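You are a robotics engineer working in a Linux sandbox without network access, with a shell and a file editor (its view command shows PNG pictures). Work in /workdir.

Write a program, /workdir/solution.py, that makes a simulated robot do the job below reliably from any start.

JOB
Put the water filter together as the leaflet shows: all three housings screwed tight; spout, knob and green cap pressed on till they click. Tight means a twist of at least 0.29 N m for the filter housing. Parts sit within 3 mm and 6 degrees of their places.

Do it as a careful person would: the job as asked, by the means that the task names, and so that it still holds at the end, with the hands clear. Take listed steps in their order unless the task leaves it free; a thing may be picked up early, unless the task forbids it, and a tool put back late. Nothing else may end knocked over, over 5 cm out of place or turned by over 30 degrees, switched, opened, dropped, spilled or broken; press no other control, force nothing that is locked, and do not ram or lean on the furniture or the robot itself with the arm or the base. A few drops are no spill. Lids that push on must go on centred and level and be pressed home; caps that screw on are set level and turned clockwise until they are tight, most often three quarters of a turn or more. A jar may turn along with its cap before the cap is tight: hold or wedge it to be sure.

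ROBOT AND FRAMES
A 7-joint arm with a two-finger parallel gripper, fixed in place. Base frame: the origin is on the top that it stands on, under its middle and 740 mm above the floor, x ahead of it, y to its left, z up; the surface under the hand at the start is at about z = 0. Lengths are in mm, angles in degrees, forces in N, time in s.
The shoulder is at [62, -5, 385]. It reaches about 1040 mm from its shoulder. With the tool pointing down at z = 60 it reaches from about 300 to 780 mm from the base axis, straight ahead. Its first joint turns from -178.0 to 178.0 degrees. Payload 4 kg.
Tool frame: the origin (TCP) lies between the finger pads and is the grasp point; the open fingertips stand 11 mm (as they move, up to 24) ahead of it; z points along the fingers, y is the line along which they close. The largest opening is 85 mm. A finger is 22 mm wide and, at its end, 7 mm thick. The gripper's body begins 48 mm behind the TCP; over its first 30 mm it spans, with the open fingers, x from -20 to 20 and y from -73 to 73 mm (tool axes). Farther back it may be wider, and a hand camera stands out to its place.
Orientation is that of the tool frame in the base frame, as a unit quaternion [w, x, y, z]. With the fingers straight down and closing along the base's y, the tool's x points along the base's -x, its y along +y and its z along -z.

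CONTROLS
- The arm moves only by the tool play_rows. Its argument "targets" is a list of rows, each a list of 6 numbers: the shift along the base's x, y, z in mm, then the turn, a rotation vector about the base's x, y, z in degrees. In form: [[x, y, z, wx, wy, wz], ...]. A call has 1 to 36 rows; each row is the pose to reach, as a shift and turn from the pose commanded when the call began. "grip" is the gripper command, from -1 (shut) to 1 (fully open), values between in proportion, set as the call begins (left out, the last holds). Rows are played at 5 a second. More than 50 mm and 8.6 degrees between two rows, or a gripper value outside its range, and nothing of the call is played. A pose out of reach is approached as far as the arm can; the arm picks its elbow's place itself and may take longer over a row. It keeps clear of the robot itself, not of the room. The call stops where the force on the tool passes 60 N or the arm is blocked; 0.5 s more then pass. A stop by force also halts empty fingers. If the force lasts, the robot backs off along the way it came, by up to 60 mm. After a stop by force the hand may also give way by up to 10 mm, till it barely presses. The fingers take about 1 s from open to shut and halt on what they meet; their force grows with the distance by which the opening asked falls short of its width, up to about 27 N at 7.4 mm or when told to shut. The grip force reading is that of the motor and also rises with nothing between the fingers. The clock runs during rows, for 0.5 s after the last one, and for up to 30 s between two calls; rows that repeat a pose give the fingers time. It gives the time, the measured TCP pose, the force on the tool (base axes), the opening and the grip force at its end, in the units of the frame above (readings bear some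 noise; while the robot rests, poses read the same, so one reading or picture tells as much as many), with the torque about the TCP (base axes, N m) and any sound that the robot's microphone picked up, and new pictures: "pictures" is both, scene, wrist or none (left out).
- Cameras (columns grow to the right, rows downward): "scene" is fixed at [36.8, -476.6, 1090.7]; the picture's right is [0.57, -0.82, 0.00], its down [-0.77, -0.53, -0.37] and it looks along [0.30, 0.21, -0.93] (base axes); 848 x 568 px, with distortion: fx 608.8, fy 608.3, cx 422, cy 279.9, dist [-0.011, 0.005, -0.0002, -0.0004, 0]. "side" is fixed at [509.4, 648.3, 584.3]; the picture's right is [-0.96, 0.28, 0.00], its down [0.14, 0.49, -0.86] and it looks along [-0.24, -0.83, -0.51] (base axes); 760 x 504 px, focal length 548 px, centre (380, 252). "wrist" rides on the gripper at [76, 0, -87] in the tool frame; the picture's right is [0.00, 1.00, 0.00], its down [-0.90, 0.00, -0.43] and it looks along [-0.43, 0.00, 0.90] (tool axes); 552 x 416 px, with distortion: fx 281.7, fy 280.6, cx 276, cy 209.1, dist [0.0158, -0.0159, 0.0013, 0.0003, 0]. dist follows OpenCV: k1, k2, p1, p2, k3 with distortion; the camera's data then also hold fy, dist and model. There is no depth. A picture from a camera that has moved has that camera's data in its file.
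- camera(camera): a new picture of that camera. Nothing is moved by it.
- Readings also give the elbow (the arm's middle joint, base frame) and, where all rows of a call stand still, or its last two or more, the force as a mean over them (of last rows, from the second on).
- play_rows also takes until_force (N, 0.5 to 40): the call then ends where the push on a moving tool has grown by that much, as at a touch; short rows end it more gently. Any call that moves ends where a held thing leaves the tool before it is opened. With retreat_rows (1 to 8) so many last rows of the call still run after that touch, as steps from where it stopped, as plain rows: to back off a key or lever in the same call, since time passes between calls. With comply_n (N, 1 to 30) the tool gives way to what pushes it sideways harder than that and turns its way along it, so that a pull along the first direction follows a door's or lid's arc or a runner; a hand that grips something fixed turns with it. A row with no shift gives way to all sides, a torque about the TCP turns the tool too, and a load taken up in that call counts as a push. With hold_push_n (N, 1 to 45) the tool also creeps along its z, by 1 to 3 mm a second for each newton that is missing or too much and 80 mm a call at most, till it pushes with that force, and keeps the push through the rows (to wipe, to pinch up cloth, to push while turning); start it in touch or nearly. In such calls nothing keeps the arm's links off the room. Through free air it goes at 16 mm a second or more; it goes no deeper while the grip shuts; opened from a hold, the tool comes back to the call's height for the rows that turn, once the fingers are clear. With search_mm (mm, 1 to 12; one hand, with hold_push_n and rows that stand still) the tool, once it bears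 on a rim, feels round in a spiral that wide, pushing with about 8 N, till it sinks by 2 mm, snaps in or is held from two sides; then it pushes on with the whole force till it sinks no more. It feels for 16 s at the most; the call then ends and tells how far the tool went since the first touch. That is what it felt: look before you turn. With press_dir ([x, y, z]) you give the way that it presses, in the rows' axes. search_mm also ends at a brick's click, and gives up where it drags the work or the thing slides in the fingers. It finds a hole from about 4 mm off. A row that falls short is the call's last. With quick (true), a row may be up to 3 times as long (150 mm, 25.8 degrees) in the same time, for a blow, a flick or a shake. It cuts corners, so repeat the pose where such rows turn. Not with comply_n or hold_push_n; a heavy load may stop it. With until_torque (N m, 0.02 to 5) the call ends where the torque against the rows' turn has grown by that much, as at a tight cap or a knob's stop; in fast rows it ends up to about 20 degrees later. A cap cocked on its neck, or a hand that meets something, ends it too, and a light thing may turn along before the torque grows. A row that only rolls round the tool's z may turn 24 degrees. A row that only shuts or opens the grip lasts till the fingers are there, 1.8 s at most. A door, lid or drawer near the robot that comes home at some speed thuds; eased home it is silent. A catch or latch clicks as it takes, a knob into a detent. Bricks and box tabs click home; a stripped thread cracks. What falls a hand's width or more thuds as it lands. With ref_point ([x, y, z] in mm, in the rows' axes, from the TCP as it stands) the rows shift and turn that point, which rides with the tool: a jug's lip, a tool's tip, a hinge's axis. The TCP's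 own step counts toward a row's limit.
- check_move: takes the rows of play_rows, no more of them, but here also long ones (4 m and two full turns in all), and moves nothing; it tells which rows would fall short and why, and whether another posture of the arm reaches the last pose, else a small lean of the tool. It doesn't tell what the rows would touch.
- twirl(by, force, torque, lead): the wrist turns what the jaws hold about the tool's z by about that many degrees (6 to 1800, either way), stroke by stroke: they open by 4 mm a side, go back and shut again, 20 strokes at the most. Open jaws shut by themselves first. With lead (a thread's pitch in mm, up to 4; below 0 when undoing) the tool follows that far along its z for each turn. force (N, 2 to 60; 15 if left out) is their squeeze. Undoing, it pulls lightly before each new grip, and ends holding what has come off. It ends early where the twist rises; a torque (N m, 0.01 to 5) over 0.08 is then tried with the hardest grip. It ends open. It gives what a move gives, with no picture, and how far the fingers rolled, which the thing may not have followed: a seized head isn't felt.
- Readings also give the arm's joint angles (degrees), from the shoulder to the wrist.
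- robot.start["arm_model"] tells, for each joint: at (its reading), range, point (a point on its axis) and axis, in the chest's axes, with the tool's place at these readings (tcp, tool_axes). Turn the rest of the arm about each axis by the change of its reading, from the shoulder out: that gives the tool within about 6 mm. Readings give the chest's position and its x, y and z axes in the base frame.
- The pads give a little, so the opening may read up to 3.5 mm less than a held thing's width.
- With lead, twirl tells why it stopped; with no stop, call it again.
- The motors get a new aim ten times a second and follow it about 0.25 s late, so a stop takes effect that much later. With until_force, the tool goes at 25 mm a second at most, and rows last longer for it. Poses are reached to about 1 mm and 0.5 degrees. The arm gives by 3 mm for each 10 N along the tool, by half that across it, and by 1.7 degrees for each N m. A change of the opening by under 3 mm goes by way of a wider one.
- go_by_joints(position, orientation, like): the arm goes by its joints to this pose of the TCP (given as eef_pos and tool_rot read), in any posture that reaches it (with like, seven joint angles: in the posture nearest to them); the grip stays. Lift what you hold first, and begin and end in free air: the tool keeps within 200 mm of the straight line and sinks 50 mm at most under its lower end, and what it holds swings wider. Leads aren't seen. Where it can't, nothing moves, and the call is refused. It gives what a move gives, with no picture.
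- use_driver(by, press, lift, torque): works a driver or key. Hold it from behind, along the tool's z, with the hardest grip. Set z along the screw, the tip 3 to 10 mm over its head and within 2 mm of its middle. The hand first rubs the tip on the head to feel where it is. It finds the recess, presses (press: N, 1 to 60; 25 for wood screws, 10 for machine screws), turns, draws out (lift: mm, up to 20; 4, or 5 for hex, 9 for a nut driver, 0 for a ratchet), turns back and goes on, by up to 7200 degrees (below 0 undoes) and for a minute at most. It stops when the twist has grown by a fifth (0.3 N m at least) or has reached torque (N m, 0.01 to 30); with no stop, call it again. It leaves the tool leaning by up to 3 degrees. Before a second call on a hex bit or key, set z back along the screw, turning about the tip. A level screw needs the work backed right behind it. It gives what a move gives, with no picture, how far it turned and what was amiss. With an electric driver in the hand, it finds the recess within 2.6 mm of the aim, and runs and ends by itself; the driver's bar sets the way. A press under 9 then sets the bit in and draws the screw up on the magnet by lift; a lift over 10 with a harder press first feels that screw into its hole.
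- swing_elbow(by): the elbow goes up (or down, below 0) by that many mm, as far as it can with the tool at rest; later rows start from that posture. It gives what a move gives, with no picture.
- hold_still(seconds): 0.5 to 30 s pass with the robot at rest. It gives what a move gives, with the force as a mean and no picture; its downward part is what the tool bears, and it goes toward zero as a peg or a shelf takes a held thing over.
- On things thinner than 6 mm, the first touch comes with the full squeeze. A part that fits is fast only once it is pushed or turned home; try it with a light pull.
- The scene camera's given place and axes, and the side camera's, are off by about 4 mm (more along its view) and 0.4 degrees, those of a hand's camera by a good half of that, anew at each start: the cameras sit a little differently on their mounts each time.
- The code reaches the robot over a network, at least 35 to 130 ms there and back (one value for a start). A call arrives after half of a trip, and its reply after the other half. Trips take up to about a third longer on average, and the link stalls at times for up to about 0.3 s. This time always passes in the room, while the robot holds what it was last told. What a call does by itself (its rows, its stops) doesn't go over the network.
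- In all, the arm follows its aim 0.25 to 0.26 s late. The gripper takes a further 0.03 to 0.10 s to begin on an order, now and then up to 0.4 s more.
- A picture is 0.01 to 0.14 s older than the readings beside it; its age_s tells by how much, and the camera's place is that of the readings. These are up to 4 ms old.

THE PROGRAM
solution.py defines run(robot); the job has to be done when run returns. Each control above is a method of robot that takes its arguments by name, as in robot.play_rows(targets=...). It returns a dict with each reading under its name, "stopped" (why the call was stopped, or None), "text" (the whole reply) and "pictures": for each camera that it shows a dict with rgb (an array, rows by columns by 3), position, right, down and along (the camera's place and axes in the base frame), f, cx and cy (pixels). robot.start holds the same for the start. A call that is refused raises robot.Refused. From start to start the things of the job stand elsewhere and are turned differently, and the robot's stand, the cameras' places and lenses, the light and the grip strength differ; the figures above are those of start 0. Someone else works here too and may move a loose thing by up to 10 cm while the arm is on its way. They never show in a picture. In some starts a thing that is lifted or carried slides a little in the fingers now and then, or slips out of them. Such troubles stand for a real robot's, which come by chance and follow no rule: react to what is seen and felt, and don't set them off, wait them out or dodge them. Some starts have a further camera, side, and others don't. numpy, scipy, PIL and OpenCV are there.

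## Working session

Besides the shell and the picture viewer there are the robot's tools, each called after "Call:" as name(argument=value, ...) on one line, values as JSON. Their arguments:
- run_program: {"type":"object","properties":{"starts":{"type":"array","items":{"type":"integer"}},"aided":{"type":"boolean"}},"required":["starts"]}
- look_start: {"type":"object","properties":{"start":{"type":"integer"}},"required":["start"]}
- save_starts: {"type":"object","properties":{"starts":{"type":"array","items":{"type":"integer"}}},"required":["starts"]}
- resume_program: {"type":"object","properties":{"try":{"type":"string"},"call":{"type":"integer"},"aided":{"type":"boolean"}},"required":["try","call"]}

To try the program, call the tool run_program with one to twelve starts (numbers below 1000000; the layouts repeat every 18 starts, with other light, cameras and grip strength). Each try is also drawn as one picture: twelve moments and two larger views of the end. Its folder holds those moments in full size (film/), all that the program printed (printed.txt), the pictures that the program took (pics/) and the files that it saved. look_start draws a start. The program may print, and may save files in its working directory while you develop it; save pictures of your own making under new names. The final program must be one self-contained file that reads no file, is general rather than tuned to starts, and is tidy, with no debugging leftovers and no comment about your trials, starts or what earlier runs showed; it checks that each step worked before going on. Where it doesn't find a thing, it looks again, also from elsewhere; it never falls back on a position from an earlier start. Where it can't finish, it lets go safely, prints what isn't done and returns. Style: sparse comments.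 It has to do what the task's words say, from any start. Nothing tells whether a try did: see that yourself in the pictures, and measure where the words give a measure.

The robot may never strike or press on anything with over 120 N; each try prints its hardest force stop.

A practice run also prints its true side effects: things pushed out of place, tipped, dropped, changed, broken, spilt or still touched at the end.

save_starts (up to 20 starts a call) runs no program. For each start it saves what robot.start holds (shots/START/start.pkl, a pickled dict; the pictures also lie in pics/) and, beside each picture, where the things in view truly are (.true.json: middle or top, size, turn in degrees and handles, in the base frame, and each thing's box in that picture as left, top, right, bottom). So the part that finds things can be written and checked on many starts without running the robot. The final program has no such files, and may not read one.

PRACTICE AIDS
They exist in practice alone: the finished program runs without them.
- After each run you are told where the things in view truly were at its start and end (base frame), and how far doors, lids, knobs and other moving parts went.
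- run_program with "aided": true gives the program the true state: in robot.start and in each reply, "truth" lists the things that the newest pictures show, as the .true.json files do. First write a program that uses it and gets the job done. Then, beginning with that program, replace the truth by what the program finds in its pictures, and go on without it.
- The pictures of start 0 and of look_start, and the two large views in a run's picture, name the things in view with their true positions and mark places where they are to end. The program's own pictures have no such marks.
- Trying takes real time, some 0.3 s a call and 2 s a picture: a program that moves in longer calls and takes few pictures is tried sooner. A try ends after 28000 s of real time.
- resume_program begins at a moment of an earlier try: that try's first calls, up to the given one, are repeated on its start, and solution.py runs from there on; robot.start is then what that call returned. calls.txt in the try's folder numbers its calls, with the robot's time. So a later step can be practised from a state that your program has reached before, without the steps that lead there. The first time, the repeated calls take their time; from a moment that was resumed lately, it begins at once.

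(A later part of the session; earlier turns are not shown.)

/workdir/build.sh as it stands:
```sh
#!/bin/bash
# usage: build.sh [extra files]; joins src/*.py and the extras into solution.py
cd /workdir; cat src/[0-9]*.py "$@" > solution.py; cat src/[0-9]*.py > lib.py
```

Call:
run_program(starts=[1809,1832], aided=true)

```text
start 1809: the program ran to its end; ended at 1036 s after 495 calls; force stops 0; side effects: none; picture: runs/036_start1809/film.png
truly, at the start (base frame, mm): water filter base middle [310.0, -31.0, 29.0], turned 58.0 degrees; sealing ring middle [219.0, 376.0, 14.0], turned -90.0 degrees; sediment cartridge middle [596.0, 335.0, 46.0], turned -51.0 degrees; cartridge stopper middle [382.0, 186.0, 12.0], turned -18.0 degrees; sealing ring middle [219.0, 295.0, 14.0], turned -90.0 degrees; carbon cartridge middle [368.0, 339.0, 50.0], turned -13.0 degrees; cartridge stopper middle [445.0, 204.0, 12.0], turned -57.0 degrees; sealing ring middle [219.0, 214.0, 14.0], turned -90.0 degrees; mineral cartridge middle [294.0, 326.0, 50.0], turned 98.0 degrees; cartridge stopper middle [443.0, 372.0, 12.0], turned 94.0 degrees; filter housing middle [422.0, -277.0, 64.0], turned -102.0 degrees; filter housing middle [214.0, -297.0, 64.0], turned 57.0 degrees; filter housing middle [358.0, -373.0, 64.0], turned 94.0 degrees; filter spout middle [300.0, -330.0, 74.0], turned -90.0 degrees; flow knob middle [247.0, -373.0, 14.0], turned -139.0 degrees; vent cap middle [74.0, -254.0, 7.0], turned -47.0 degrees
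truly, at the end (base frame, mm): water filter base middle [310.0, -31.0, 29.0], turned 58.0 degrees; sealing ring middle [219.0, 376.0, 14.0], turned -90.0 degrees; sediment cartridge middle [596.0, 335.0, 46.0], turned -51.0 degrees; cartridge stopper middle [382.0, 186.0, 12.0], turned -18.0 degrees; sealing ring middle [219.0, 295.0, 14.0], turned -90.0 degrees; carbon cartridge middle [368.0, 339.0, 50.0], turned -13.0 degrees; cartridge stopper middle [445.0, 204.0, 12.0], turned -57.0 degrees; sealing ring middle [372.0, -175.0, 2.0], turned -52.0 degrees; mineral cartridge middle [294.0, 326.0, 50.0], turned 98.0 degrees; cartridge stopper middle [443.0, 372.0, 12.0], turned 94.0 degrees; filter housing middle [422.0, -277.0, 64.0], turned -102.0 degrees; filter housing middle [214.0, -297.0, 64.0], turned 57.0 degrees; filter housing middle [358.0, -373.0, 64.0], turned 94.0 degrees; filter spout middle [300.0, -330.0, 74.0], turned -90.0 degrees; flow knob middle [247.0, -373.0, 14.0], turned -139.0 degrees; vent cap middle [74.0, -254.0, 7.0], turned -47.0 degrees
Giving up, as test over. Not fitted: vent cap, knob, ring, ring, ring, sediment cartridge, carbon cartridge, mineral cartridge, stopper, stopper, stopper, housing, housing, housing, spout 494 calls; 3 troubles

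start 1832: the program ran to its end; ended at 820 s after 405 calls; force stops 0; side effects: none; picture: runs/036_start1832/film.png
truly, at the start (base frame, mm): water filter base middle [331.0, 352.0, 29.0], turned 90.0 degrees; sealing ring middle [219.0, 776.0, 14.0], turned -90.0 degrees; sediment cartridge middle [386.0, 678.0, 50.0], turned 176.0 degrees; cartridge stopper middle [278.0, 620.0, 12.0], turned 13.0 degrees; sealing ring middle [219.0, 695.0, 14.0], turned -90.0 degrees; carbon cartridge middle [445.0, 345.0, 46.0], turned 179.0 degrees; cartridge stopper middle [456.0, 561.0, 9.0], turned 97.0 degrees; sealing ring middle [219.0, 614.0, 14.0], turned -90.0 degrees; mineral cartridge middle [561.0, 685.0, 46.0], turned 20.0 degrees; cartridge stopper middle [414.0, 607.0, 12.0], turned -79.0 degrees; filter housing middle [460.0, 55.0, 64.0], turned -98.0 degrees; filter housing middle [283.0, -96.0, 64.0], turned 91.0 degrees; filter housing middle [467.0, -23.0, 64.0], turned 80.0 degrees; filter spout middle [332.0, 9.0, 74.0], turned -98.0 degrees; flow knob middle [363.0, -80.0, 14.0], turned -27.0 degrees; vent cap middle [223.0, 358.0, 7.0], turned 78.0 degrees
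truly, at the end (base frame, mm): water filter base middle [331.0, 352.0, 29.0], turned 90.0 degrees; sealing ring middle [219.0, 776.0, 14.0], turned -90.0 degrees; sediment cartridge middle [386.0, 678.0, 50.0], turned 176.0 degrees; cartridge stopper middle [278.0, 620.0, 12.0], turned 13.0 degrees; sealing ring middle [219.0, 695.0, 14.0], turned -90.0 degrees; carbon cartridge middle [445.0, 345.0, 46.0], turned 179.0 degrees; cartridge stopper middle [456.0, 561.0, 9.0], turned 97.0 degrees; sealing ring middle [220.0, 511.0, 2.0], turned -24.0 degrees; mineral cartridge middle [561.0, 685.0, 46.0], turned 20.0 degrees; cartridge stopper middle [414.0, 607.0, 12.0], turned -79.0 degrees; filter housing middle [460.0, 55.0, 64.0], turned -98.0 degrees; filter housing middle [283.0, -96.0, 64.0], turned 91.0 degrees; filter housing middle [467.0, -23.0, 64.0], turned 80.0 degrees; filter spout middle [332.0, 9.0, 74.0], turned -98.0 degrees; flow knob middle [363.0, -80.0, 14.0], turned -27.0 degrees; vent cap middle [223.0, 358.0, 7.0], turned 78.0 degrees
Giving up, as test over. Not fitted: vent cap, knob, ring, ring, ring, sediment cartridge, carbon cartridge, mineral cartridge, stopper, stopper, stopper, housing, housing, housing, spout 405 calls; 0 troubles
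```

```bash
cd /workdir && for d in runs/036_start*; do python3 -m dev.flatlog $d | cut -c1-110; grep tilt.*across $d/log.txt | sort | uniq -c; done
```

```text
runs/036_start1809

v 14 r 268 z 14.0 t0 gap58.0 F0.5 SLID low2.2
v 22 r 438 z 6.0 t22 low-0.8 gap57.2 F2.8 SLID low0.5
v 29 r 350 z 6.0 t30 low-0.4 gap57.3 F2.7 low0.9
v 7 r 353 z 2.0 t8 low-1.4 gap57.3 F3. SLID low0.2
v 14 r 362 z 6.0 t15 low-1.1 gap57.0 F2.2 low0.6
v 22 r 388 z 2.0 t22 low-0.7 gap57.2 F2.5 low0.6
v 29 r 459 z 6.0 t30 low-0.4 gap57.3 F2.2 SLID low-0.2
v 7 r 352 z 2.0 t8 low-1. gap57.0 F2.8 low0.2
v 14 r 387 z 2.0 t15 low-1. gap56.9 F1.7 low0.4
v 22 r 393 z 6.0 t22 low-0.9 gap58.1 F3.1 !a move ended early: the held
v 29 r 400 z 6.0 t38 low-0.4 gap56.8 F2.7 !a part slipped out of the fi
v 14 r 399 z 6.0 t15 low-1.1 gap56.7 F2.7 low0.4
v 22 r 459 z 6.0 t22 low-0.9 gap58.0 F2.6 low0.3
v 29 r 408 z 6.0 t30 low-0.5 gap57.5 F3. low0.7
v 7 r 350 z 6.0 t7 low-1.4 gap57.4 F2.8 low0.2
v 14 r 380 z 2.0 t15 low-1. gap57.9 F2.6 !a part slipped out of the fi
v 22 r 379 z 2.0 t30 low-0.3 gap57.7 F2.6 low0.9
      1    tilt 0 across [ 0.   0.  17.8]
      1    tilt 15 across [ 8.5  0.  17.8]
      3    tilt 15 across [-8.5  0.  17.8]
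      3    tilt 22 across [ 8.5  0.  17.8]
      1    tilt 22 across [-8.5  0.  17.8]
      3    tilt 30 across [ 8.5  0.  17.8]
      1    tilt 30 across [-8.5  0.  17.8]
      1    tilt 38 across [-8.5  0.  17.8]
      1    tilt 7 across [-8.5  0.  17.8]
      2    tilt 8 across [ 8.5  0.  17.8]
runs/036_start1832

v 14 r 636 z 14.0 t0 gap57.4 F0.3 SLID low0.8
v 22 r 513 z 2.0 t22 low-0.8 gap56.6 F2.6 low0.7
v 29 r 480 z 2.0 t30 low-0.5 gap57.5 F2.9 low0.9
v 7 r 453 z 2.0 t8 low-1.3 gap57.0 F3.1 low0.2
v 14 r 404 z 2.0 t15 low-1.2 gap58.1 F3.2 low0.1
v 22 r 412 z 2.0 t22 low-0.9 gap57.7 F2.4 SLID low0.7
v 29 r 334 z 2.0 t30 low-0.4 gap57.9 F3.1 low0.7
v 7 r 346 z 2.0 t7 low-1.4 gap57.5 F2.6 low0.2
v 14 r 341 z 2.0 t15 low-1. gap58.2 F2.3 low0.4
v 22 r 375 z 2.0 t22 low-0.9 gap58.3 F2.6 low0.4
v 29 r 454 z 2.0 t30 low-0.6 gap57.6 F2.6 low0.6
v 7 r 408 z 2.0 t8 low-1.3 gap57.2 F2.9 low0.1
v 14 r 533 z 2.0 t15 low-1. gap57.3 F2.3 low0.6
v 22 r 489 z 2.0 t22 low-0.6 gap57.9 F2.8 low0.6
v 29 r 476 z 2.0 t30 low-0.5 gap57.1 F2.7 low0.6
v 7 r 531 z 2.0 t8 low-1.3 gap57.7 F2.2 low-0.1
v 14 r 503 z 2.0 t15 low-1. gap57.1 F2.4 SLID low0.9
v 22 r 356 z 2.0 t22 low-0.7 gap57.2 F3.2 low0.8
v 29 r 468 z 2.0 t30 low-0.7 gap57.2 F2.3 low0.7
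      1    tilt 0 across [ 0.   0.  17.8]
      4    tilt 15 across [ 8.5  0.  17.8]
      5    tilt 22 across [ 8.5  0.  17.8]
      3    tilt 30 across [ 8.5  0.  17.8]
      2    tilt 30 across [-8.5  0.  17.8]
      1    tilt 7 across [ 8.5  0.  17.8]
      3    tilt 8 across [ 8.5  0.  17.8]
```

```bash
cd /workdir && ./build.sh dev/hook.py && python3 -m py_compile solution.py && cp -r src old/src_036
```

```text
(no output)
```

Call:
run_program(starts=[3607,3608,3609,3610,3611,3612,3613,3614,3615,3616,3617,3600], aided=true)

```text
start 3607: the program ran to its end; ended at 1211 s after 409 calls; force stops 0; side effects: none; picture: runs/037_start3607/film.png
truly, at the start (base frame, mm): water filter base middle [327.0, -196.0, 29.0], turned 97.0 degrees; sealing ring middle [219.0, 226.0, 14.0], turned -90.0 degrees; sediment cartridge middle [339.0, 223.0, 50.0], turned 23.0 degrees; cartridge stopper middle [275.0, 215.0, 12.0], turned 93.0 degrees; sealing ring middle [219.0, 145.0, 14.0], turned -90.0 degrees; carbon cartridge middle [417.0, 92.0, 50.0], turned -54.0 degrees; cartridge stopper middle [381.0, 7.0, 9.0], turned -105.0 degrees; sealing ring middle [219.0, 64.0, 14.0], turned -90.0 degrees; mineral cartridge middle [498.0, 60.0, 46.0], turned 170.0 degrees; cartridge stopper middle [363.0, 163.0, 12.0], turned 92.0 degrees; filter housing middle [116.0, -341.0, 60.0], turned 164.0 degrees; filter housing middle [249.0, -598.0, 64.0], turned 9.0 degrees; filter housing middle [238.0, -470.0, 64.0], turned -48.0 degrees; filter spout middle [305.0, -505.0, 74.0], turned -90.0 degrees; flow knob middle [100.0, -513.0, 10.0], turned 112.0 degrees; vent cap middle [262.0, -679.0, 7.0], turned 173.0 degrees
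truly, at the end (base frame, mm): water filter base middle [327.0, -196.0, 29.0], turned 97.0 degrees; sealing ring middle [336.0, -303.0, 42.0], turned 176.0 degrees; sediment cartridge middle [335.0, -303.0, 86.0], turned -150.0 degrees; cartridge stopper middle [325.0, -218.0, 133.0], turned -70.0 degrees; sealing ring middle [326.0, -217.0, 42.0], turned -111.0 degrees; carbon cartridge middle [325.0, -218.0, 86.0], turned -157.0 degrees; cartridge stopper middle [315.0, -132.0, 133.0], turned -177.0 degrees; sealing ring middle [316.0, -133.0, 42.0], turned -162.0 degrees; mineral cartridge middle [316.0, -133.0, 86.0], turned 7.0 degrees; cartridge stopper middle [335.0, -303.0, 133.0], turned -41.0 degrees; filter housing middle [325.0, -218.0, 103.0], turned -177.0 degrees; filter housing middle [315.0, -132.0, 103.0], turned -24.0 degrees; filter housing middle [335.0, -303.0, 103.0], turned -20.0 degrees; filter spout middle [288.0, -46.0, 111.0], turned 97.0 degrees; flow knob middle [358.0, -69.0, 51.0], turned 179.0 degrees; vent cap middle [388.0, -254.0, 49.0], turned -75.0 degrees
The water filter is put together. 409 calls; 0 troubles

start 3608: the program ran to its end; ended at 1494 s after 510 calls; force stops 0; side effects: none; picture: runs/037_start3608/film.png
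truly, at the start (base frame, mm): water filter base middle [291.0, -81.0, 29.0], turned 96.0 degrees; sealing ring middle [219.0, 326.0, 14.0], turned -90.0 degrees; sediment cartridge middle [378.0, 248.0, 50.0], turned -169.0 degrees; cartridge stopper middle [349.0, 298.0, 12.0], turned -13.0 degrees; sealing ring middle [219.0, 245.0, 14.0], turned -90.0 degrees; carbon cartridge middle [418.0, -180.0, 46.0], turned -10.0 degrees; cartridge stopper middle [291.0, 192.0, 12.0], turned 69.0 degrees; sealing ring middle [219.0, 164.0, 14.0], turned -90.0 degrees; mineral cartridge middle [588.0, 217.0, 46.0], turned 2.0 degrees; cartridge stopper middle [367.0, 146.0, 12.0], turned -49.0 degrees; filter housing middle [551.0, -431.0, 60.0], turned 17.0 degrees; filter housing middle [426.0, -379.0, 64.0], turned 25.0 degrees; filter housing middle [575.0, -517.0, 60.0], turned -171.0 degrees; filter spout middle [294.0, -410.0, 74.0], turned -88.0 degrees; flow knob middle [118.0, -267.0, 10.0], turned -141.0 degrees; vent cap middle [231.0, -486.0, 11.0], turned 177.0 degrees
truly, at the end (base frame, mm): water filter base middle [324.0, -79.0, 29.0], turned 102.0 degrees; sealing ring middle [342.0, -185.0, 42.0], turned 83.0 degrees; sediment cartridge middle [342.0, -186.0, 86.0], turned 53.0 degrees; cartridge stopper middle [305.0, -17.0, 133.0], turned -145.0 degrees; sealing ring middle [324.0, -101.0, 42.0], turned 174.0 degrees; carbon cartridge middle [324.0, -102.0, 86.0], turned 2.0 degrees; cartridge stopper middle [324.0, -102.0, 133.0], turned 33.0 degrees; sealing ring middle [306.0, -18.0, 42.0], turned -167.0 degrees; mineral cartridge middle [306.0, -18.0, 86.0], turned -76.0 degrees; cartridge stopper middle [342.0, -186.0, 133.0], turned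 -167.0 degrees; filter housing middle [324.0, -101.0, 103.0], turned 111.0 degrees; filter housing middle [342.0, -185.0, 103.0], turned -4.0 degrees; filter housing middle [305.0, -17.0, 103.0], turned 72.0 degrees; filter spout middle [270.0, 67.0, 111.0], turned 103.0 degrees; flow knob middle [342.0, 50.0, 51.0], turned -59.0 degrees; vent cap middle [389.0, -131.0, 47.0], turned -95.0 degrees
The water filter is put together. 508 calls; 1 troubles

start 3609: the program ran to its end; ended at 1261 s after 421 calls; force stops 0; side effects: none; picture: runs/037_start3609/film.png
truly, at the start (base frame, mm): water filter base middle [310.0, -31.0, 29.0], turned 58.0 degrees; sealing ring middle [219.0, 376.0, 14.0], turned -90.0 degrees; sediment cartridge middle [596.0, 335.0, 46.0], turned -51.0 degrees; cartridge stopper middle [382.0, 186.0, 12.0], turned -18.0 degrees; sealing ring middle [219.0, 295.0, 14.0], turned -90.0 degrees; carbon cartridge middle [368.0, 339.0, 50.0], turned -13.0 degrees; cartridge stopper middle [445.0, 204.0, 12.0], turned -57.0 degrees; sealing ring middle [219.0, 214.0, 14.0], turned -90.0 degrees; mineral cartridge middle [294.0, 326.0, 50.0], turned 98.0 degrees; cartridge stopper middle [443.0, 372.0, 12.0], turned 94.0 degrees; filter housing middle [422.0, -277.0, 64.0], turned -102.0 degrees; filter housing middle [214.0, -297.0, 64.0], turned 57.0 degrees; filter housing middle [358.0, -373.0, 64.0], turned 94.0 degrees; filter spout middle [300.0, -330.0, 74.0], turned -90.0 degrees; flow knob middle [247.0, -373.0, 14.0], turned -139.0 degrees; vent cap middle [74.0, -254.0, 7.0], turned -47.0 degrees
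truly, at the end (base frame, mm): water filter base middle [331.0, -34.0, 29.0], turned 61.0 degrees; sealing ring middle [315.0, -51.0, 42.0], turned -101.0 degrees; sediment cartridge middle [274.0, -126.0, 86.0], turned -60.0 degrees; cartridge stopper middle [316.0, -50.0, 133.0], turned -98.0 degrees; sealing ring middle [275.0, -126.0, 42.0], turned -178.0 degrees; carbon cartridge middle [315.0, -51.0, 86.0], turned -63.0 degrees; cartridge stopper middle [358.0, 24.0, 133.0], turned -95.0 degrees; sealing ring middle [358.0, 25.0, 42.0], turned -120.0 degrees; mineral cartridge middle [357.0, 23.0, 86.0], turned 88.0 degrees; cartridge stopper middle [274.0, -126.0, 133.0], turned -36.0 degrees; filter housing middle [274.0, -126.0, 103.0], turned -133.0 degrees; filter housing middle [358.0, 24.0, 103.0], turned -178.0 degrees; filter housing middle [316.0, -51.0, 103.0], turned 162.0 degrees; filter spout middle [387.0, 110.0, 111.0], turned 61.0 degrees; flow knob middle [430.0, 50.0, 51.0], turned 42.0 degrees; vent cap middle [346.0, -117.0, 47.0], turned -37.0 degrees
The water filter is put together. 421 calls; 0 troubles

start 3610: the program ran to its end; ended at 34 s after 24 calls; force stops 0; side effects: none; picture: runs/037_start3610/film.png
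truly, at the start (base frame, mm): water filter base middle [337.0, -161.0, 29.0], turned -101.0 degrees; sealing ring middle [219.0, 276.0, 14.0], turned -90.0 degrees; sediment cartridge middle [400.0, 191.0, 50.0], turned -15.0 degrees; cartridge stopper middle [432.0, 81.0, 13.0], turned -106.0 degrees; sealing ring middle [219.0, 195.0, 14.0], turned -90.0 degrees; carbon cartridge middle [311.0, 157.0, 50.0], turned 107.0 degrees; cartridge stopper middle [124.0, 319.0, 8.0], turned -49.0 degrees; sealing ring middle [219.0, 114.0, 14.0], turned -90.0 degrees; mineral cartridge middle [423.0, 273.0, 50.0], turned -90.0 degrees; cartridge stopper middle [362.0, 37.0, 8.0], turned 76.0 degrees; filter housing middle [606.0, -432.0, 60.0], turned -42.0 degrees; filter housing middle [241.0, -382.0, 64.0], turned 68.0 degrees; filter housing middle [267.0, -670.0, 60.0], turned -106.0 degrees; filter spout middle [305.0, -455.0, 74.0], turned -90.0 degrees; flow knob middle [109.0, -371.0, 10.0], turned 88.0 degrees; vent cap middle [194.0, -498.0, 11.0], turned -139.0 degrees
truly, at the end (base frame, mm): water filter base middle [337.0, -161.0, 29.0], turned -101.0 degrees; sealing ring middle [219.0, 276.0, 14.0], turned -90.0 degrees; sediment cartridge middle [400.0, 191.0, 50.0], turned -15.0 degrees; cartridge stopper middle [432.0, 81.0, 13.0], turned -106.0 degrees; sealing ring middle [219.0, 195.0, 14.0], turned -90.0 degrees; carbon cartridge middle [311.0, 157.0, 50.0], turned 107.0 degrees; cartridge stopper middle [124.0, 319.0, 8.0], turned -49.0 degrees; sealing ring middle [219.0, 114.0, 14.0], turned -90.0 degrees; mineral cartridge middle [423.0, 273.0, 50.0], turned -90.0 degrees; cartridge stopper middle [362.0, 37.0, 8.0], turned 76.0 degrees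; filter housing middle [606.0, -432.0, 60.0], turned -42.0 degrees; filter housing middle [241.0, -382.0, 64.0], turned 68.0 degrees; filter housing middle [267.0, -670.0, 60.0], turned -106.0 degrees; filter spout middle [305.0, -455.0, 74.0], turned -90.0 degrees; flow knob middle [109.0, -371.0, 10.0], turned 88.0 degrees; vent cap middle [194.0, -498.0, 11.0], turned -139.0 degrees
Giving up, as the base and the trays were not found. Not fitted: vent cap, knob, ring, ring, ring, sediment cartridge, carbon cartridge, mineral cartridge, stopper, stopper, stopper, housing, housing, housing, spout 24 calls; 0 troubles

start 3611: the program ran to its end; ended at 1245 s after 428 calls; force stops 0; side effects: none; picture: runs/037_start3611/film.png
truly, at the start (base frame, mm): water filter base middle [331.0, -187.0, 29.0], turned -90.0 degrees; sealing ring middle [219.0, 226.0, 14.0], turned -90.0 degrees; sediment cartridge middle [336.0, 82.0, 50.0], turned -140.0 degrees; cartridge stopper middle [123.0, 233.0, 8.0], turned -32.0 degrees; sealing ring middle [219.0, 145.0, 14.0], turned -90.0 degrees; carbon cartridge middle [453.0, -197.0, 46.0], turned -114.0 degrees; cartridge stopper middle [368.0, 230.0, 12.0], turned 96.0 degrees; sealing ring middle [219.0, 64.0, 14.0], turned -90.0 degrees; mineral cartridge middle [547.0, 72.0, 46.0], turned -64.0 degrees; cartridge stopper middle [287.0, 180.0, 12.0], turned 60.0 degrees; filter housing middle [386.0, -475.0, 64.0], turned 49.0 degrees; filter housing middle [111.0, -338.0, 60.0], turned -111.0 degrees; filter housing middle [248.0, -611.0, 64.0], turned 102.0 degrees; filter spout middle [305.0, -505.0, 74.0], turned -90.0 degrees; flow knob middle [175.0, -691.0, 10.0], turned 88.0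 degrees; vent cap middle [188.0, -482.0, 11.0], turned -168.0 degrees
truly, at the end (base frame, mm): water filter base middle [328.0, -187.0, 29.0], turned -90.0 degrees; sealing ring middle [332.0, -79.0, 42.0], turned -150.0 degrees; sediment cartridge middle [332.0, -78.0, 86.0], turned -169.0 degrees; cartridge stopper middle [331.0, -252.0, 133.0], turned -42.0 degrees; sealing ring middle [332.0, -164.0, 42.0], turned -109.0 degrees; carbon cartridge middle [332.0, -165.0, 86.0], turned -134.0 degrees; cartridge stopper middle [332.0, -79.0, 133.0], turned 89.0 degrees; sealing ring middle [332.0, -251.0, 42.0], turned -137.0 degrees; mineral cartridge middle [332.0, -251.0, 86.0], turned -94.0 degrees; cartridge stopper middle [331.0, -165.0, 133.0], turned -59.0 degrees; filter housing middle [332.0, -79.0, 103.0], turned 125.0 degrees; filter housing middle [332.0, -165.0, 103.0], turned -71.0 degrees; filter housing middle [332.0, -251.0, 103.0], turned 119.0 degrees; filter spout middle [348.0, -340.0, 111.0], turned -89.0 degrees; flow knob middle [282.0, -309.0, 51.0], turned 37.0 degrees; vent cap middle [274.0, -122.0, 47.0], turned -158.0 degrees
The water filter is put together. 428 calls; 0 troubles

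start 3612: the program ran to its end; ended at 1315 s after 454 calls; force stops 0; side effects: none; picture: runs/037_start3612/film.png
truly, at the start (base frame, mm): water filter base middle [361.0, -124.0, 29.0], turned -92.0 degrees; sealing ring middle [219.0, 276.0, 14.0], turned -90.0 degrees; sediment cartridge middle [561.0, 141.0, 46.0], turned -110.0 degrees; cartridge stopper middle [131.0, 344.0, 8.0], turned -107.0 degrees; sealing ring middle [219.0, 195.0, 14.0], turned -90.0 degrees; carbon cartridge middle [152.0, 18.0, 46.0], turned -135.0 degrees; cartridge stopper middle [335.0, 230.0, 12.0], turned 171.0 degrees; sealing ring middle [219.0, 114.0, 14.0], turned -90.0 degrees; mineral cartridge middle [428.0, 223.0, 50.0], turned 82.0 degrees; cartridge stopper middle [296.0, 303.0, 12.0], turned -138.0 degrees; filter housing middle [434.0, -633.0, 60.0], turned 158.0 degrees; filter housing middle [279.0, -674.0, 60.0], turned 116.0 degrees; filter housing middle [211.0, -441.0, 64.0], turned 95.0 degrees; filter spout middle [305.0, -455.0, 74.0], turned -90.0 degrees; flow knob middle [411.0, -507.0, 14.0], turned -111.0 degrees; vent cap middle [245.0, -314.0, 7.0], turned -120.0 degrees
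truly, at the end (base frame, mm): water filter base middle [357.0, -123.0, 29.0], turned -91.0 degrees; sealing ring middle [362.0, -15.0, 42.0], turned -171.0 degrees; sediment cartridge middle [363.0, -14.0, 86.0], turned -161.0 degrees; cartridge stopper middle [363.0, -15.0, 133.0], turned 112.0 degrees; sealing ring middle [361.0, -101.0, 42.0], turned -120.0 degrees; carbon cartridge middle [362.0, -102.0, 86.0], turned 165.0 degrees; cartridge stopper middle [361.0, -188.0, 133.0], turned 41.0 degrees; sealing ring middle [360.0, -187.0, 42.0], turned -139.0 degrees; mineral cartridge middle [360.0, -187.0, 86.0], turned -39.0 degrees; cartridge stopper middle [362.0, -101.0, 133.0], turned 91.0 degrees; filter housing middle [360.0, -187.0, 103.0], turned 132.0 degrees; filter housing middle [362.0, -101.0, 103.0], turned 110.0 degrees; filter housing middle [363.0, -15.0, 103.0], turned 130.0 degrees; filter spout middle [375.0, -277.0, 111.0], turned -91.0 degrees; flow knob middle [309.0, -244.0, 51.0], turned -157.0 degrees; vent cap middle [304.0, -57.0, 47.0], turned -51.0 degrees
The water filter is put together. 454 calls; 1 troubles

start 3613: the program ran to its end; ended at 1230 s after 437 calls; force stops 0; side effects: none; picture: runs/037_start3613/film.png
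truly, at the start (base frame, mm): water filter base middle [318.0, -116.0, 29.0], turned -129.0 degrees; sealing ring middle [562.0, 252.0, 14.0], turned -135.0 degrees; sediment cartridge middle [714.0, -47.0, 46.0], turned -90.0 degrees; cartridge stopper middle [661.0, 81.0, 12.0], turned 104.0 degrees; sealing ring middle [505.0, 195.0, 14.0], turned -135.0 degrees; carbon cartridge middle [565.0, 1.0, 50.0], turned -109.0 degrees; cartridge stopper middle [498.0, 432.0, 8.0], turned -119.0 degrees; sealing ring middle [448.0, 137.0, 14.0], turned -135.0 degrees; mineral cartridge middle [410.0, 85.0, 46.0], turned 52.0 degrees; cartridge stopper middle [520.0, -118.0, 8.0], turned -66.0 degrees; filter housing middle [-118.0, -391.0, 60.0], turned -64.0 degrees; filter housing middle [-146.0, -247.0, 60.0], turned -60.0 degrees; filter housing middle [311.0, -550.0, 60.0], turned 165.0 degrees; filter spout middle [106.0, -325.0, 74.0], turned -135.0 degrees; flow knob middle [69.0, -447.0, 14.0], turned -143.0 degrees; vent cap middle [115.0, -236.0, 11.0], turned 133.0 degrees
truly, at the end (base frame, mm): water filter base middle [317.0, -115.0, 29.0], turned -130.0 degrees; sealing ring middle [280.0, -167.0, 42.0], turned -141.0 degrees; sediment cartridge middle [391.0, -35.0, 86.0], turned -119.0 degrees; cartridge stopper middle [390.0, -36.0, 133.0], turned 115.0 degrees; sealing ring middle [335.0, -101.0, 42.0], turned 92.0 degrees; carbon cartridge middle [334.0, -100.0, 86.0], turned -118.0 degrees; cartridge stopper middle [335.0, -101.0, 133.0], turned -179.0 degrees; sealing ring middle [390.0, -34.0, 42.0], turned -179.0 degrees; mineral cartridge middle [281.0, -168.0, 86.0], turned -38.0 degrees; cartridge stopper middle [280.0, -167.0,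 133.0], turned -56.0 degrees; filter housing middle [390.0, -35.0, 103.0], turned -66.0 degrees; filter housing middle [280.0, -167.0, 103.0], turned 64.0 degrees; filter housing middle [335.0, -101.0, 103.0], turned 135.0 degrees; filter spout middle [235.0, -246.0, 111.0], turned -129.0 degrees; flow knob middle [205.0, -180.0, 51.0], turned -63.0 degrees; vent cap middle [318.0, -31.0, 47.0], turned 160.0 degrees
The water filter is put together. 437 calls; 0 troubles

start 3614: the program ran to its end; ended at 1242 s after 414 calls; force stops 0; side effects: none; picture: runs/037_start3614/film.png
truly, at the start (base frame, mm): water filter base middle [331.0, 352.0, 29.0], turned 90.0 degrees; sealing ring middle [219.0, 776.0, 14.0], turned -90.0 degrees; sediment cartridge middle [386.0, 678.0, 50.0], turned 176.0 degrees; cartridge stopper middle [278.0, 620.0, 12.0], turned 13.0 degrees; sealing ring middle [219.0, 695.0, 14.0], turned -90.0 degrees; carbon cartridge middle [445.0, 345.0, 46.0], turned 179.0 degrees; cartridge stopper middle [456.0, 561.0, 9.0], turned 97.0 degrees; sealing ring middle [219.0, 614.0, 14.0], turned -90.0 degrees; mineral cartridge middle [561.0, 685.0, 46.0], turned 20.0 degrees; cartridge stopper middle [414.0, 607.0, 12.0], turned -79.0 degrees; filter housing middle [460.0, 55.0, 64.0], turned -98.0 degrees; filter housing middle [283.0, -96.0, 64.0], turned 91.0 degrees; filter housing middle [467.0, -23.0, 64.0], turned 80.0 degrees; filter spout middle [332.0, 9.0, 74.0], turned -98.0 degrees; flow knob middle [363.0, -80.0, 14.0], turned -27.0 degrees; vent cap middle [223.0, 358.0, 7.0], turned 78.0 degrees
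truly, at the end (base frame, mm): water filter base middle [330.0, 351.0, 29.0], turned 90.0 degrees; sealing ring middle [326.0, 415.0, 42.0], turned -51.0 degrees; sediment cartridge middle [325.0, 243.0, 86.0], turned -125.0 degrees; cartridge stopper middle [324.0, 329.0, 133.0], turned -56.0 degrees; sealing ring middle [325.0, 243.0, 42.0], turned -62.0 degrees; carbon cartridge middle [324.0, 330.0, 86.0], turned 169.0 degrees; cartridge stopper middle [325.0, 414.0, 133.0], turned 59.0 degrees; sealing ring middle [325.0, 329.0, 42.0], turned -99.0 degrees; mineral cartridge middle [326.0, 415.0, 86.0], turned 79.0 degrees; cartridge stopper middle [325.0, 243.0, 133.0], turned -179.0 degrees; filter housing middle [325.0, 243.0, 103.0], turned -89.0 degrees; filter housing middle [325.0, 415.0, 103.0], turned 162.0 degrees; filter housing middle [325.0, 329.0, 103.0], turned 166.0 degrees; filter spout middle [310.0, 505.0, 111.0], turned 90.0 degrees; flow knob middle [376.0, 473.0, 51.0], turned -27.0 degrees; vent cap middle [383.0, 286.0, 47.0], turned 67.0 degrees
The water filter is put together. 414 calls; 0 troubles

start 3615: the program ran to its end; ended at 1153 s after 389 calls; force stops 0; side effects: none; picture: runs/037_start3615/film.png
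truly, at the start (base frame, mm): water filter base middle [325.0, 384.0, 29.0], turned -91.0 degrees; sealing ring middle [219.0, 776.0, 14.0], turned -90.0 degrees; sediment cartridge middle [442.0, 490.0, 46.0], turned -121.0 degrees; cartridge stopper middle [299.0, 746.0, 12.0], turned 1.0 degrees; sealing ring middle [219.0, 695.0, 14.0], turned -90.0 degrees; carbon cartridge middle [375.0, 621.0, 50.0], turned -17.0 degrees; cartridge stopper middle [177.0, 384.0, 8.0], turned -166.0 degrees; sealing ring middle [219.0, 614.0, 14.0], turned -90.0 degrees; mineral cartridge middle [456.0, 742.0, 50.0], turned 5.0 degrees; cartridge stopper middle [293.0, 579.0, 13.0], turned -36.0 degrees; filter housing middle [425.0, 109.0, 64.0], turned -90.0 degrees; filter housing middle [462.0, -140.0, 60.0], turned 103.0 degrees; filter housing middle [294.0, -68.0, 64.0], turned 13.0 degrees; filter spout middle [305.0, 45.0, 74.0], turned -90.0 degrees; flow knob middle [143.0, 216.0, 10.0], turned -76.0 degrees; vent cap middle [358.0, 31.0, 11.0], turned -28.0 degrees
truly, at the end (base frame, mm): water filter base middle [326.0, 384.0, 29.0], turned -90.0 degrees; sealing ring middle [329.0, 319.0, 42.0], turned -51.0 degrees; sediment cartridge middle [331.0, 492.0, 86.0], turned -102.0 degrees; cartridge stopper middle [330.0, 320.0, 133.0], turned -79.0 degrees; sealing ring middle [330.0, 406.0, 42.0], turned -179.0 degrees; carbon cartridge middle [331.0, 406.0, 86.0], turned 13.0 degrees; cartridge stopper middle [331.0, 492.0, 133.0], turned -147.0 degrees; sealing ring middle [331.0, 491.0, 42.0], turned -119.0 degrees; mineral cartridge middle [330.0, 320.0, 86.0], turned 24.0 degrees; cartridge stopper middle [331.0, 406.0, 133.0], turned -78.0 degrees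; filter housing middle [331.0, 492.0, 103.0], turned -5.0 degrees; filter housing middle [330.0, 406.0, 103.0], turned 110.0 degrees; filter housing middle [330.0, 320.0, 103.0], turned -8.0 degrees; filter spout middle [345.0, 230.0, 111.0], turned -90.0 degrees; flow knob middle [279.0, 262.0, 51.0], turned -107.0 degrees; vent cap middle [273.0, 449.0, 47.0], turned -18.0 degrees
The water filter is put together. 388 calls; 0 troubles

start 3616: the program ran to its end; ended at 1191 s after 406 calls; force stops 0; side effects: none; picture: runs/037_start3616/film.png
truly, at the start (base frame, mm): water filter base middle [508.0, 12.0, 29.0], turned -142.0 degrees; sealing ring middle [704.0, 393.0, 14.0], turned -135.0 degrees; sediment cartridge middle [875.0, 162.0, 46.0], turned -176.0 degrees; cartridge stopper middle [653.0, 229.0, 12.0], turned 0.0 degrees; sealing ring middle [646.0, 336.0, 14.0], turned -135.0 degrees; carbon cartridge middle [726.0, 289.0, 50.0], turned 21.0 degrees; cartridge stopper middle [606.0, 485.0, 8.0], turned 95.0 degrees; sealing ring middle [589.0, 279.0, 14.0], turned -135.0 degrees; mineral cartridge middle [804.0, 217.0, 50.0], turned -60.0 degrees; cartridge stopper middle [371.0, 210.0, 8.0], turned 118.0 degrees; filter housing middle [378.0, -224.0, 64.0], turned -135.0 degrees; filter housing middle [410.0, -471.0, 60.0], turned -140.0 degrees; filter housing middle [77.0, -307.0, 60.0], turned 111.0 degrees; filter spout middle [247.0, -184.0, 74.0], turned -135.0 degrees; flow knob middle [337.0, -153.0, 14.0], turned 165.0 degrees; vent cap middle [380.0, 84.0, 7.0], turned 43.0 degrees
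truly, at the end (base frame, mm): water filter base middle [507.0, 13.0, 29.0], turned -142.0 degrees; sealing ring middle [460.0, -30.0, 42.0], turned -90.0 degrees; sediment cartridge middle [595.0, 76.0, 86.0], turned 132.0 degrees; cartridge stopper middle [460.0, -30.0, 133.0], turned 18.0 degrees; sealing ring middle [527.0, 22.0, 42.0], turned -111.0 degrees; carbon cartridge middle [527.0, 22.0, 86.0], turned 59.0 degrees; cartridge stopper middle [527.0, 23.0, 133.0], turned 3.0 degrees; sealing ring middle [595.0, 76.0, 42.0], turned -170.0 degrees; mineral cartridge middle [461.0, -30.0, 86.0], turned -23.0 degrees; cartridge stopper middle [595.0, 76.0, 133.0], turned 67.0 degrees; filter housing middle [595.0, 75.0, 103.0], turned -141.0 degrees; filter housing middle [527.0, 23.0, 103.0], turned -74.0 degrees; filter housing middle [460.0, -30.0, 103.0], turned 108.0 degrees; filter spout middle [399.0, -98.0, 111.0], turned -142.0 degrees; flow knob middle [383.0, -26.0, 51.0], turned -147.0 degrees; vent cap middle [526.0, 95.0, 47.0], turned 20.0 degrees
The water filter is put together. 406 calls; 0 troubles

start 3617: the program ran to its end; ended at 1520 s after 527 calls; force stops 0; side effects: none; picture: runs/037_start3617/film.png
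truly, at the start (base frame, mm): water filter base middle [282.0, -106.0, 29.0], turned -79.0 degrees; sealing ring middle [169.0, 326.0, 14.0], turned -90.0 degrees; sediment cartridge middle [351.0, 142.0, 50.0], turned 24.0 degrees; cartridge stopper middle [236.0, 277.0, 12.0], turned -117.0 degrees; sealing ring middle [169.0, 245.0, 14.0], turned -90.0 degrees; carbon cartridge middle [369.0, 303.0, 50.0], turned -7.0 degrees; cartridge stopper middle [472.0, 180.0, 8.0], turned 26.0 degrees; sealing ring middle [169.0, 164.0, 14.0], turned -90.0 degrees; mineral cartridge middle [61.0, 343.0, 46.0], turned 7.0 degrees; cartridge stopper middle [233.0, 329.0, 12.0], turned 31.0 degrees; filter housing middle [357.0, -380.0, 64.0], turned 19.0 degrees; filter housing middle [183.0, -619.0, 60.0], turned 152.0 degrees; filter housing middle [568.0, -368.0, 60.0], turned -178.0 degrees; filter spout middle [255.0, -405.0, 74.0], turned -90.0 degrees; flow knob middle [173.0, -353.0, 14.0], turned 92.0 degrees; vent cap middle [308.0, -487.0, 11.0], turned -88.0 degrees
truly, at the end (base frame, mm): water filter base middle [322.0, -105.0, 29.0], turned -83.0 degrees; sealing ring middle [313.0, 3.0, 42.0], turned 127.0 degrees; sediment cartridge middle [315.0, 3.0, 86.0], turned -59.0 degrees; cartridge stopper middle [335.0, -167.0, 133.0], turned 109.0 degrees; sealing ring middle [324.0, -82.0, 42.0], turned 140.0 degrees; carbon cartridge middle [325.0, -82.0, 86.0], turned -70.0 degrees; cartridge stopper middle [325.0, -82.0, 133.0], turned -38.0 degrees; sealing ring middle [334.0, -168.0, 42.0], turned 168.0 degrees; mineral cartridge middle [334.0, -167.0, 86.0], turned -56.0 degrees; cartridge stopper middle [315.0, 3.0, 133.0], turned 17.0 degrees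; filter housing middle [314.0, 3.0, 103.0], turned 11.0 degrees; filter housing middle [324.0, -82.0, 103.0], turned 167.0 degrees; filter housing middle [334.0, -168.0, 103.0], turned -180.0 degrees; filter spout middle [360.0, -254.0, 111.0], turned -83.0 degrees; flow knob middle [291.0, -231.0, 51.0], turned 100.0 degrees; vent cap middle [261.0, -46.0, 47.0], turned -60.0 degrees
The water filter is put together. 527 calls; 2 troubles

start 3600: the program ran to its end; ended at 1259 s after 433 calls; force stops 0; side effects: none; picture: runs/037_start3600/film.png
truly, at the start (base frame, mm): water filter base middle [327.0, -219.0, 29.0], turned -87.0 degrees; sealing ring middle [219.0, 226.0, 14.0], turned -90.0 degrees; sediment cartridge middle [332.0, 239.0, 50.0], turned -139.0 degrees; cartridge stopper middle [461.0, 6.0, 9.0], turned 11.0 degrees; sealing ring middle [219.0, 145.0, 14.0], turned -90.0 degrees; carbon cartridge middle [122.0, -190.0, 46.0], turned 59.0 degrees; cartridge stopper middle [308.0, 92.0, 12.0], turned -107.0 degrees; sealing ring middle [219.0, 64.0, 14.0], turned -90.0 degrees; mineral cartridge middle [402.0, 61.0, 50.0], turned 126.0 degrees; cartridge stopper middle [519.0, 61.0, 8.0], turned -2.0 degrees; filter housing middle [308.0, -598.0, 64.0], turned -24.0 degrees; filter housing middle [527.0, -487.0, 60.0], turned 166.0 degrees; filter housing middle [398.0, -596.0, 64.0], turned 167.0 degrees; filter spout middle [305.0, -505.0, 74.0], turned -90.0 degrees; flow knob middle [403.0, -691.0, 10.0], turned 132.0 degrees; vent cap middle [187.0, -577.0, 11.0], turned -133.0 degrees
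truly, at the end (base frame, mm): water filter base middle [323.0, -219.0, 29.0], turned -87.0 degrees; sealing ring middle [321.0, -111.0, 42.0], turned -176.0 degrees; sediment cartridge middle [321.0, -110.0, 86.0], turned -145.0 degrees; cartridge stopper middle [332.0, -282.0, 133.0], turned 29.0 degrees; sealing ring middle [327.0, -197.0, 42.0], turned -106.0 degrees; carbon cartridge middle [327.0, -197.0, 86.0], turned 63.0 degrees; cartridge stopper middle [327.0, -197.0, 133.0], turned -113.0 degrees; sealing ring middle [331.0, -282.0, 42.0], turned -125.0 degrees; mineral cartridge middle [332.0, -283.0, 86.0], turned 19.0 degrees; cartridge stopper middle [322.0, -111.0, 133.0], turned -79.0 degrees; filter housing middle [331.0, -283.0, 103.0], turned 42.0 degrees; filter housing middle [322.0, -111.0, 103.0], turned -106.0 degrees; filter housing middle [326.0, -197.0, 103.0], turned -115.0 degrees; filter spout middle [353.0, -371.0, 111.0], turned -87.0 degrees; flow knob middle [285.0, -343.0, 51.0], turned -145.0 degrees; vent cap middle [266.0, -157.0, 47.0], turned -119.0 degrees
The water filter is put together. 433 calls; 0 troubles
```

```bash
cd /workdir && cat runs/037_start3610/log.txt; cat runs/037_start3610/calls.txt | tr '\n' ';'; echo; ls runs/037_start3610/pics/*.png | tr '\n' ' '; echo; grep -H -B4 "Trying\|DOUBT\|COCKED" runs/037_start36*/log.txt | cut -c11-200; grep -A9 "^VENT CAP" runs/037_start3607/log.txt | cut -c1-200; cat mont.py | head -30
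```

```text
Giving up, as the base and the trays were not found. Not fitted: vent cap, knob, ring, ring, ring, sediment cartridge, carbon cartridge, mineral cartridge, stopper, stopper, stopper, housing, housing, housing, spout
1 3.1 s go_by_joints;2 3.3 s camera;3 3.4 s camera;4 8.7 s go_by_joints;5 8.8 s camera;6 11.2 s go_by_joints;7 11.3 s camera;8 14.2 s go_by_joints;9 14.3 s camera;10 17.2 s go_by_joints;11 17.3 s camera;12 19.2 s go_by_joints;13 19.3 s camera;14 21.0 s go_by_joints;15 21.1 s camera;16 23.2 s go_by_joints;17 23.4 s camera;18 26.4 s go_by_joints;19 26.6 s camera;20 29.9 s go_by_joints;21 30.0 s camera;22 32.5 s go_by_joints;23 32.6 s camera;24 33.5 s play_rows;
runs/037_start3610/pics/000_scene.png runs/037_start3610/pics/000_side.png runs/037_start3610/pics/000_wrist.png runs/037_start3610/pics/002_wrist.png runs/037_start3610/pics/003_scene.png runs/037_start3610/pics/006_wrist.png runs/037_start3610/pics/008_wrist.png runs/037_start3610/pics/011_wrist.png runs/037_start3610/pics/013_wrist.png runs/037_start3610/pics/016_wrist.png runs/037_start3610/pics/018_wrist.png runs/037_start3610/pics/020_wrist.png runs/037_start3610/pics/023_wrist.png runs/037_start3610/pics/025_wrist.png runs/037_start3610/pics/028_wrist.png 
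tart3608/log.txt-   263 575.2 lowered 10: [-0.3  0.   0.2] gap 35.1 F [ 0.3  0.2 -0.5] stop
tart3608/log.txt-   seated mineral cartridge [266] score 0.98 seen 0.8 p [-0.1 -0.1  0.5  0.   0.   0. ] lean 0  err [ 0.  -0.3  0.5] true tilt 0
tart3608/log.txt-STOPPER 266 577.6
tart3608/log.txt-   inspect stopper [269, 272, 274, 276] score 0.16 seen 2.6 p [ 0.6  0.9  0.1 -1.   0.6 -4. ] lean 1 worth 0.03  err [-60.8  18.9  -0.7] true tilt 40
tart3608/log.txt:Trying again, as the stopper is not where it was.

tart3612/log.txt-   seated vent cap [39] score 0.97 seen 1.0 p [-0.2 -0.1 -0.7  0.   0.   0. ] lean 0  err [ 0.5 -0.1 -0.4] true tilt 0
tart3612/log.txt-KNOB 39 91.6
tart3612/log.txt-   inspect knob [42, 44, 46, 49] score 0.80 seen 4.0 p [-2.3  0.2  0.   0.   0.   0. ] lean 0 worth 0.69  err [ 0.6 -0.   0. ] true tilt 0
tart3612/log.txt-   hover knob [53] score 0.02 seen 1.0 p [-1.1 -1.   0.   0.   0.   0. ] lean 0  err [52.5 56.   0. ] true tilt 1
tart3612/log.txt:Trying again, as the knob is not where it was.

tart3617/log.txt-   hover ring [101] score 0.81 seen 1.0 p [-1.   0.5  0.   0.   0.   0. ] lean 0  err [0.8 0.2 0. ] true tilt 0
tart3617/log.txt-   105 260.5 shut gap 57.6 F [-2.1  0.9  1.3] 
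tart3617/log.txt-   held ring [111] score 0.93 seen 1.0 p [ 0.7 -0.3  0.3  6.1 -1.1  0. ] lean 9 same 0.16 err [ 0.7 -0.3 -0.4] true tilt 9
tart3617/log.txt-   111 271.9 SLID [0.3 0.5 4.1] gap 57.6 F [ 0.6 -0.4  0.1] 
tart3617/log.txt:Trying again, as the ring is held awkwardly.

tart3617/log.txt-RING 169 397.9
tart3617/log.txt-   hover ring [173] score 0.74 seen 1.0 p [ 0.4 -0.3  0.   0.   0.   0. ] lean 0  err [0.4 0.3 0. ] true tilt 0
tart3617/log.txt-   178 417.2 shut gap 56.4 F [ 0.3 -0.   3.7] 
tart3617/log.txt-   ~ 179 play_rows stopped in row 3: the held thing left the tool; the commanded pose is now the measured one 
tart3617/log.txt:Trying again, as a part slipped out of the fingers.
VENT CAP 22 66.3
   hover vent cap [27] score 0.95 seen 1.0 p [ 0.7 -0.4  0.   0.   0.   0. ] lean 0  err [0.7 0.7 0.2] true tilt 0
   31 105.1 shut gap 17.8 F [-0.1 -0.2  0. ] 
   held vent cap [36] score 0.73 seen 1.0 p [ 0.3 -0.   0.2  0.   0.   0. ] lean 0 same 0.72 err [ 0.1  1.1 -0.6] true tilt 0
   base base [36] score 0.93 seen 0.4 p [-0.7 -0.2  0.   0.   0.  -0. ] lean 0 
   38 120.2 lowered 3: [-0.2  0.1  1.4] gap 17.8 F [ 0.8 -0.5  1. ] stop
   39 125.4 lowered 17: [ 0.3 -0.3 -3.1] gap 17.8 F [0.  0.4 3.6] stop
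   ~ 40 play_rows None snap
   44 136.1 lowered 25: [-0.1 -0.2  1. ] gap 0.0 F [0.6 0.7 1.9] stop
   seated vent cap [46] score 0.98 seen 1.0 p [-0.2 -0.1  0.7  0.   0.   0. ] lean 0  err [-0.   1.2 -1.1] true tilt 0
import cv2,sys,glob,numpy as np,os
def mont(files,out,cols=3,scale=1.2,crop=None):
    ims=[]
    for f in files:
        i=cv2.imread(f)
        if crop: i=i[crop[1]:crop[3],crop[0]:crop[2]]
        i=cv2.resize(i,None,fx=scale,fy=scale,interpolation=cv2.INTER_CUBIC)
        cv2.putText(i,os.path.basename(f)[:-4],(5,18),0,0.6,(0,255,255),1); ims.append(i)
    h=max(i.shape[0] for i in ims);w=max(i.shape[1] for i in ims)
    ims=[cv2.copyMakeBorder(i,0,h-i.shape[0],0,w-i.shape[1],0) for i in ims]
    while len(ims)%cols: ims.append(ims[0]*0)
    cv2.imwrite(out,np.vstack([np.hstack(ims[i:i+cols]) for i in range(0,len(ims),cols)]))
if __name__=='__main__':
    f=sorted(glob.glob(sys.argv[1])); a,b=int(sys.argv[2]),int(sys.argv[3])
    print(len(f)); mont(f[a:b],'pics/a.png',int(sys.argv[4]) if len(sys.argv)>4 else 3,float(sys.argv[5]) if len(sys.argv)>5 else 1.2,[int(x) for x in sys.argv[6].split(',')] if len(sys.argv)>6 else None)
```

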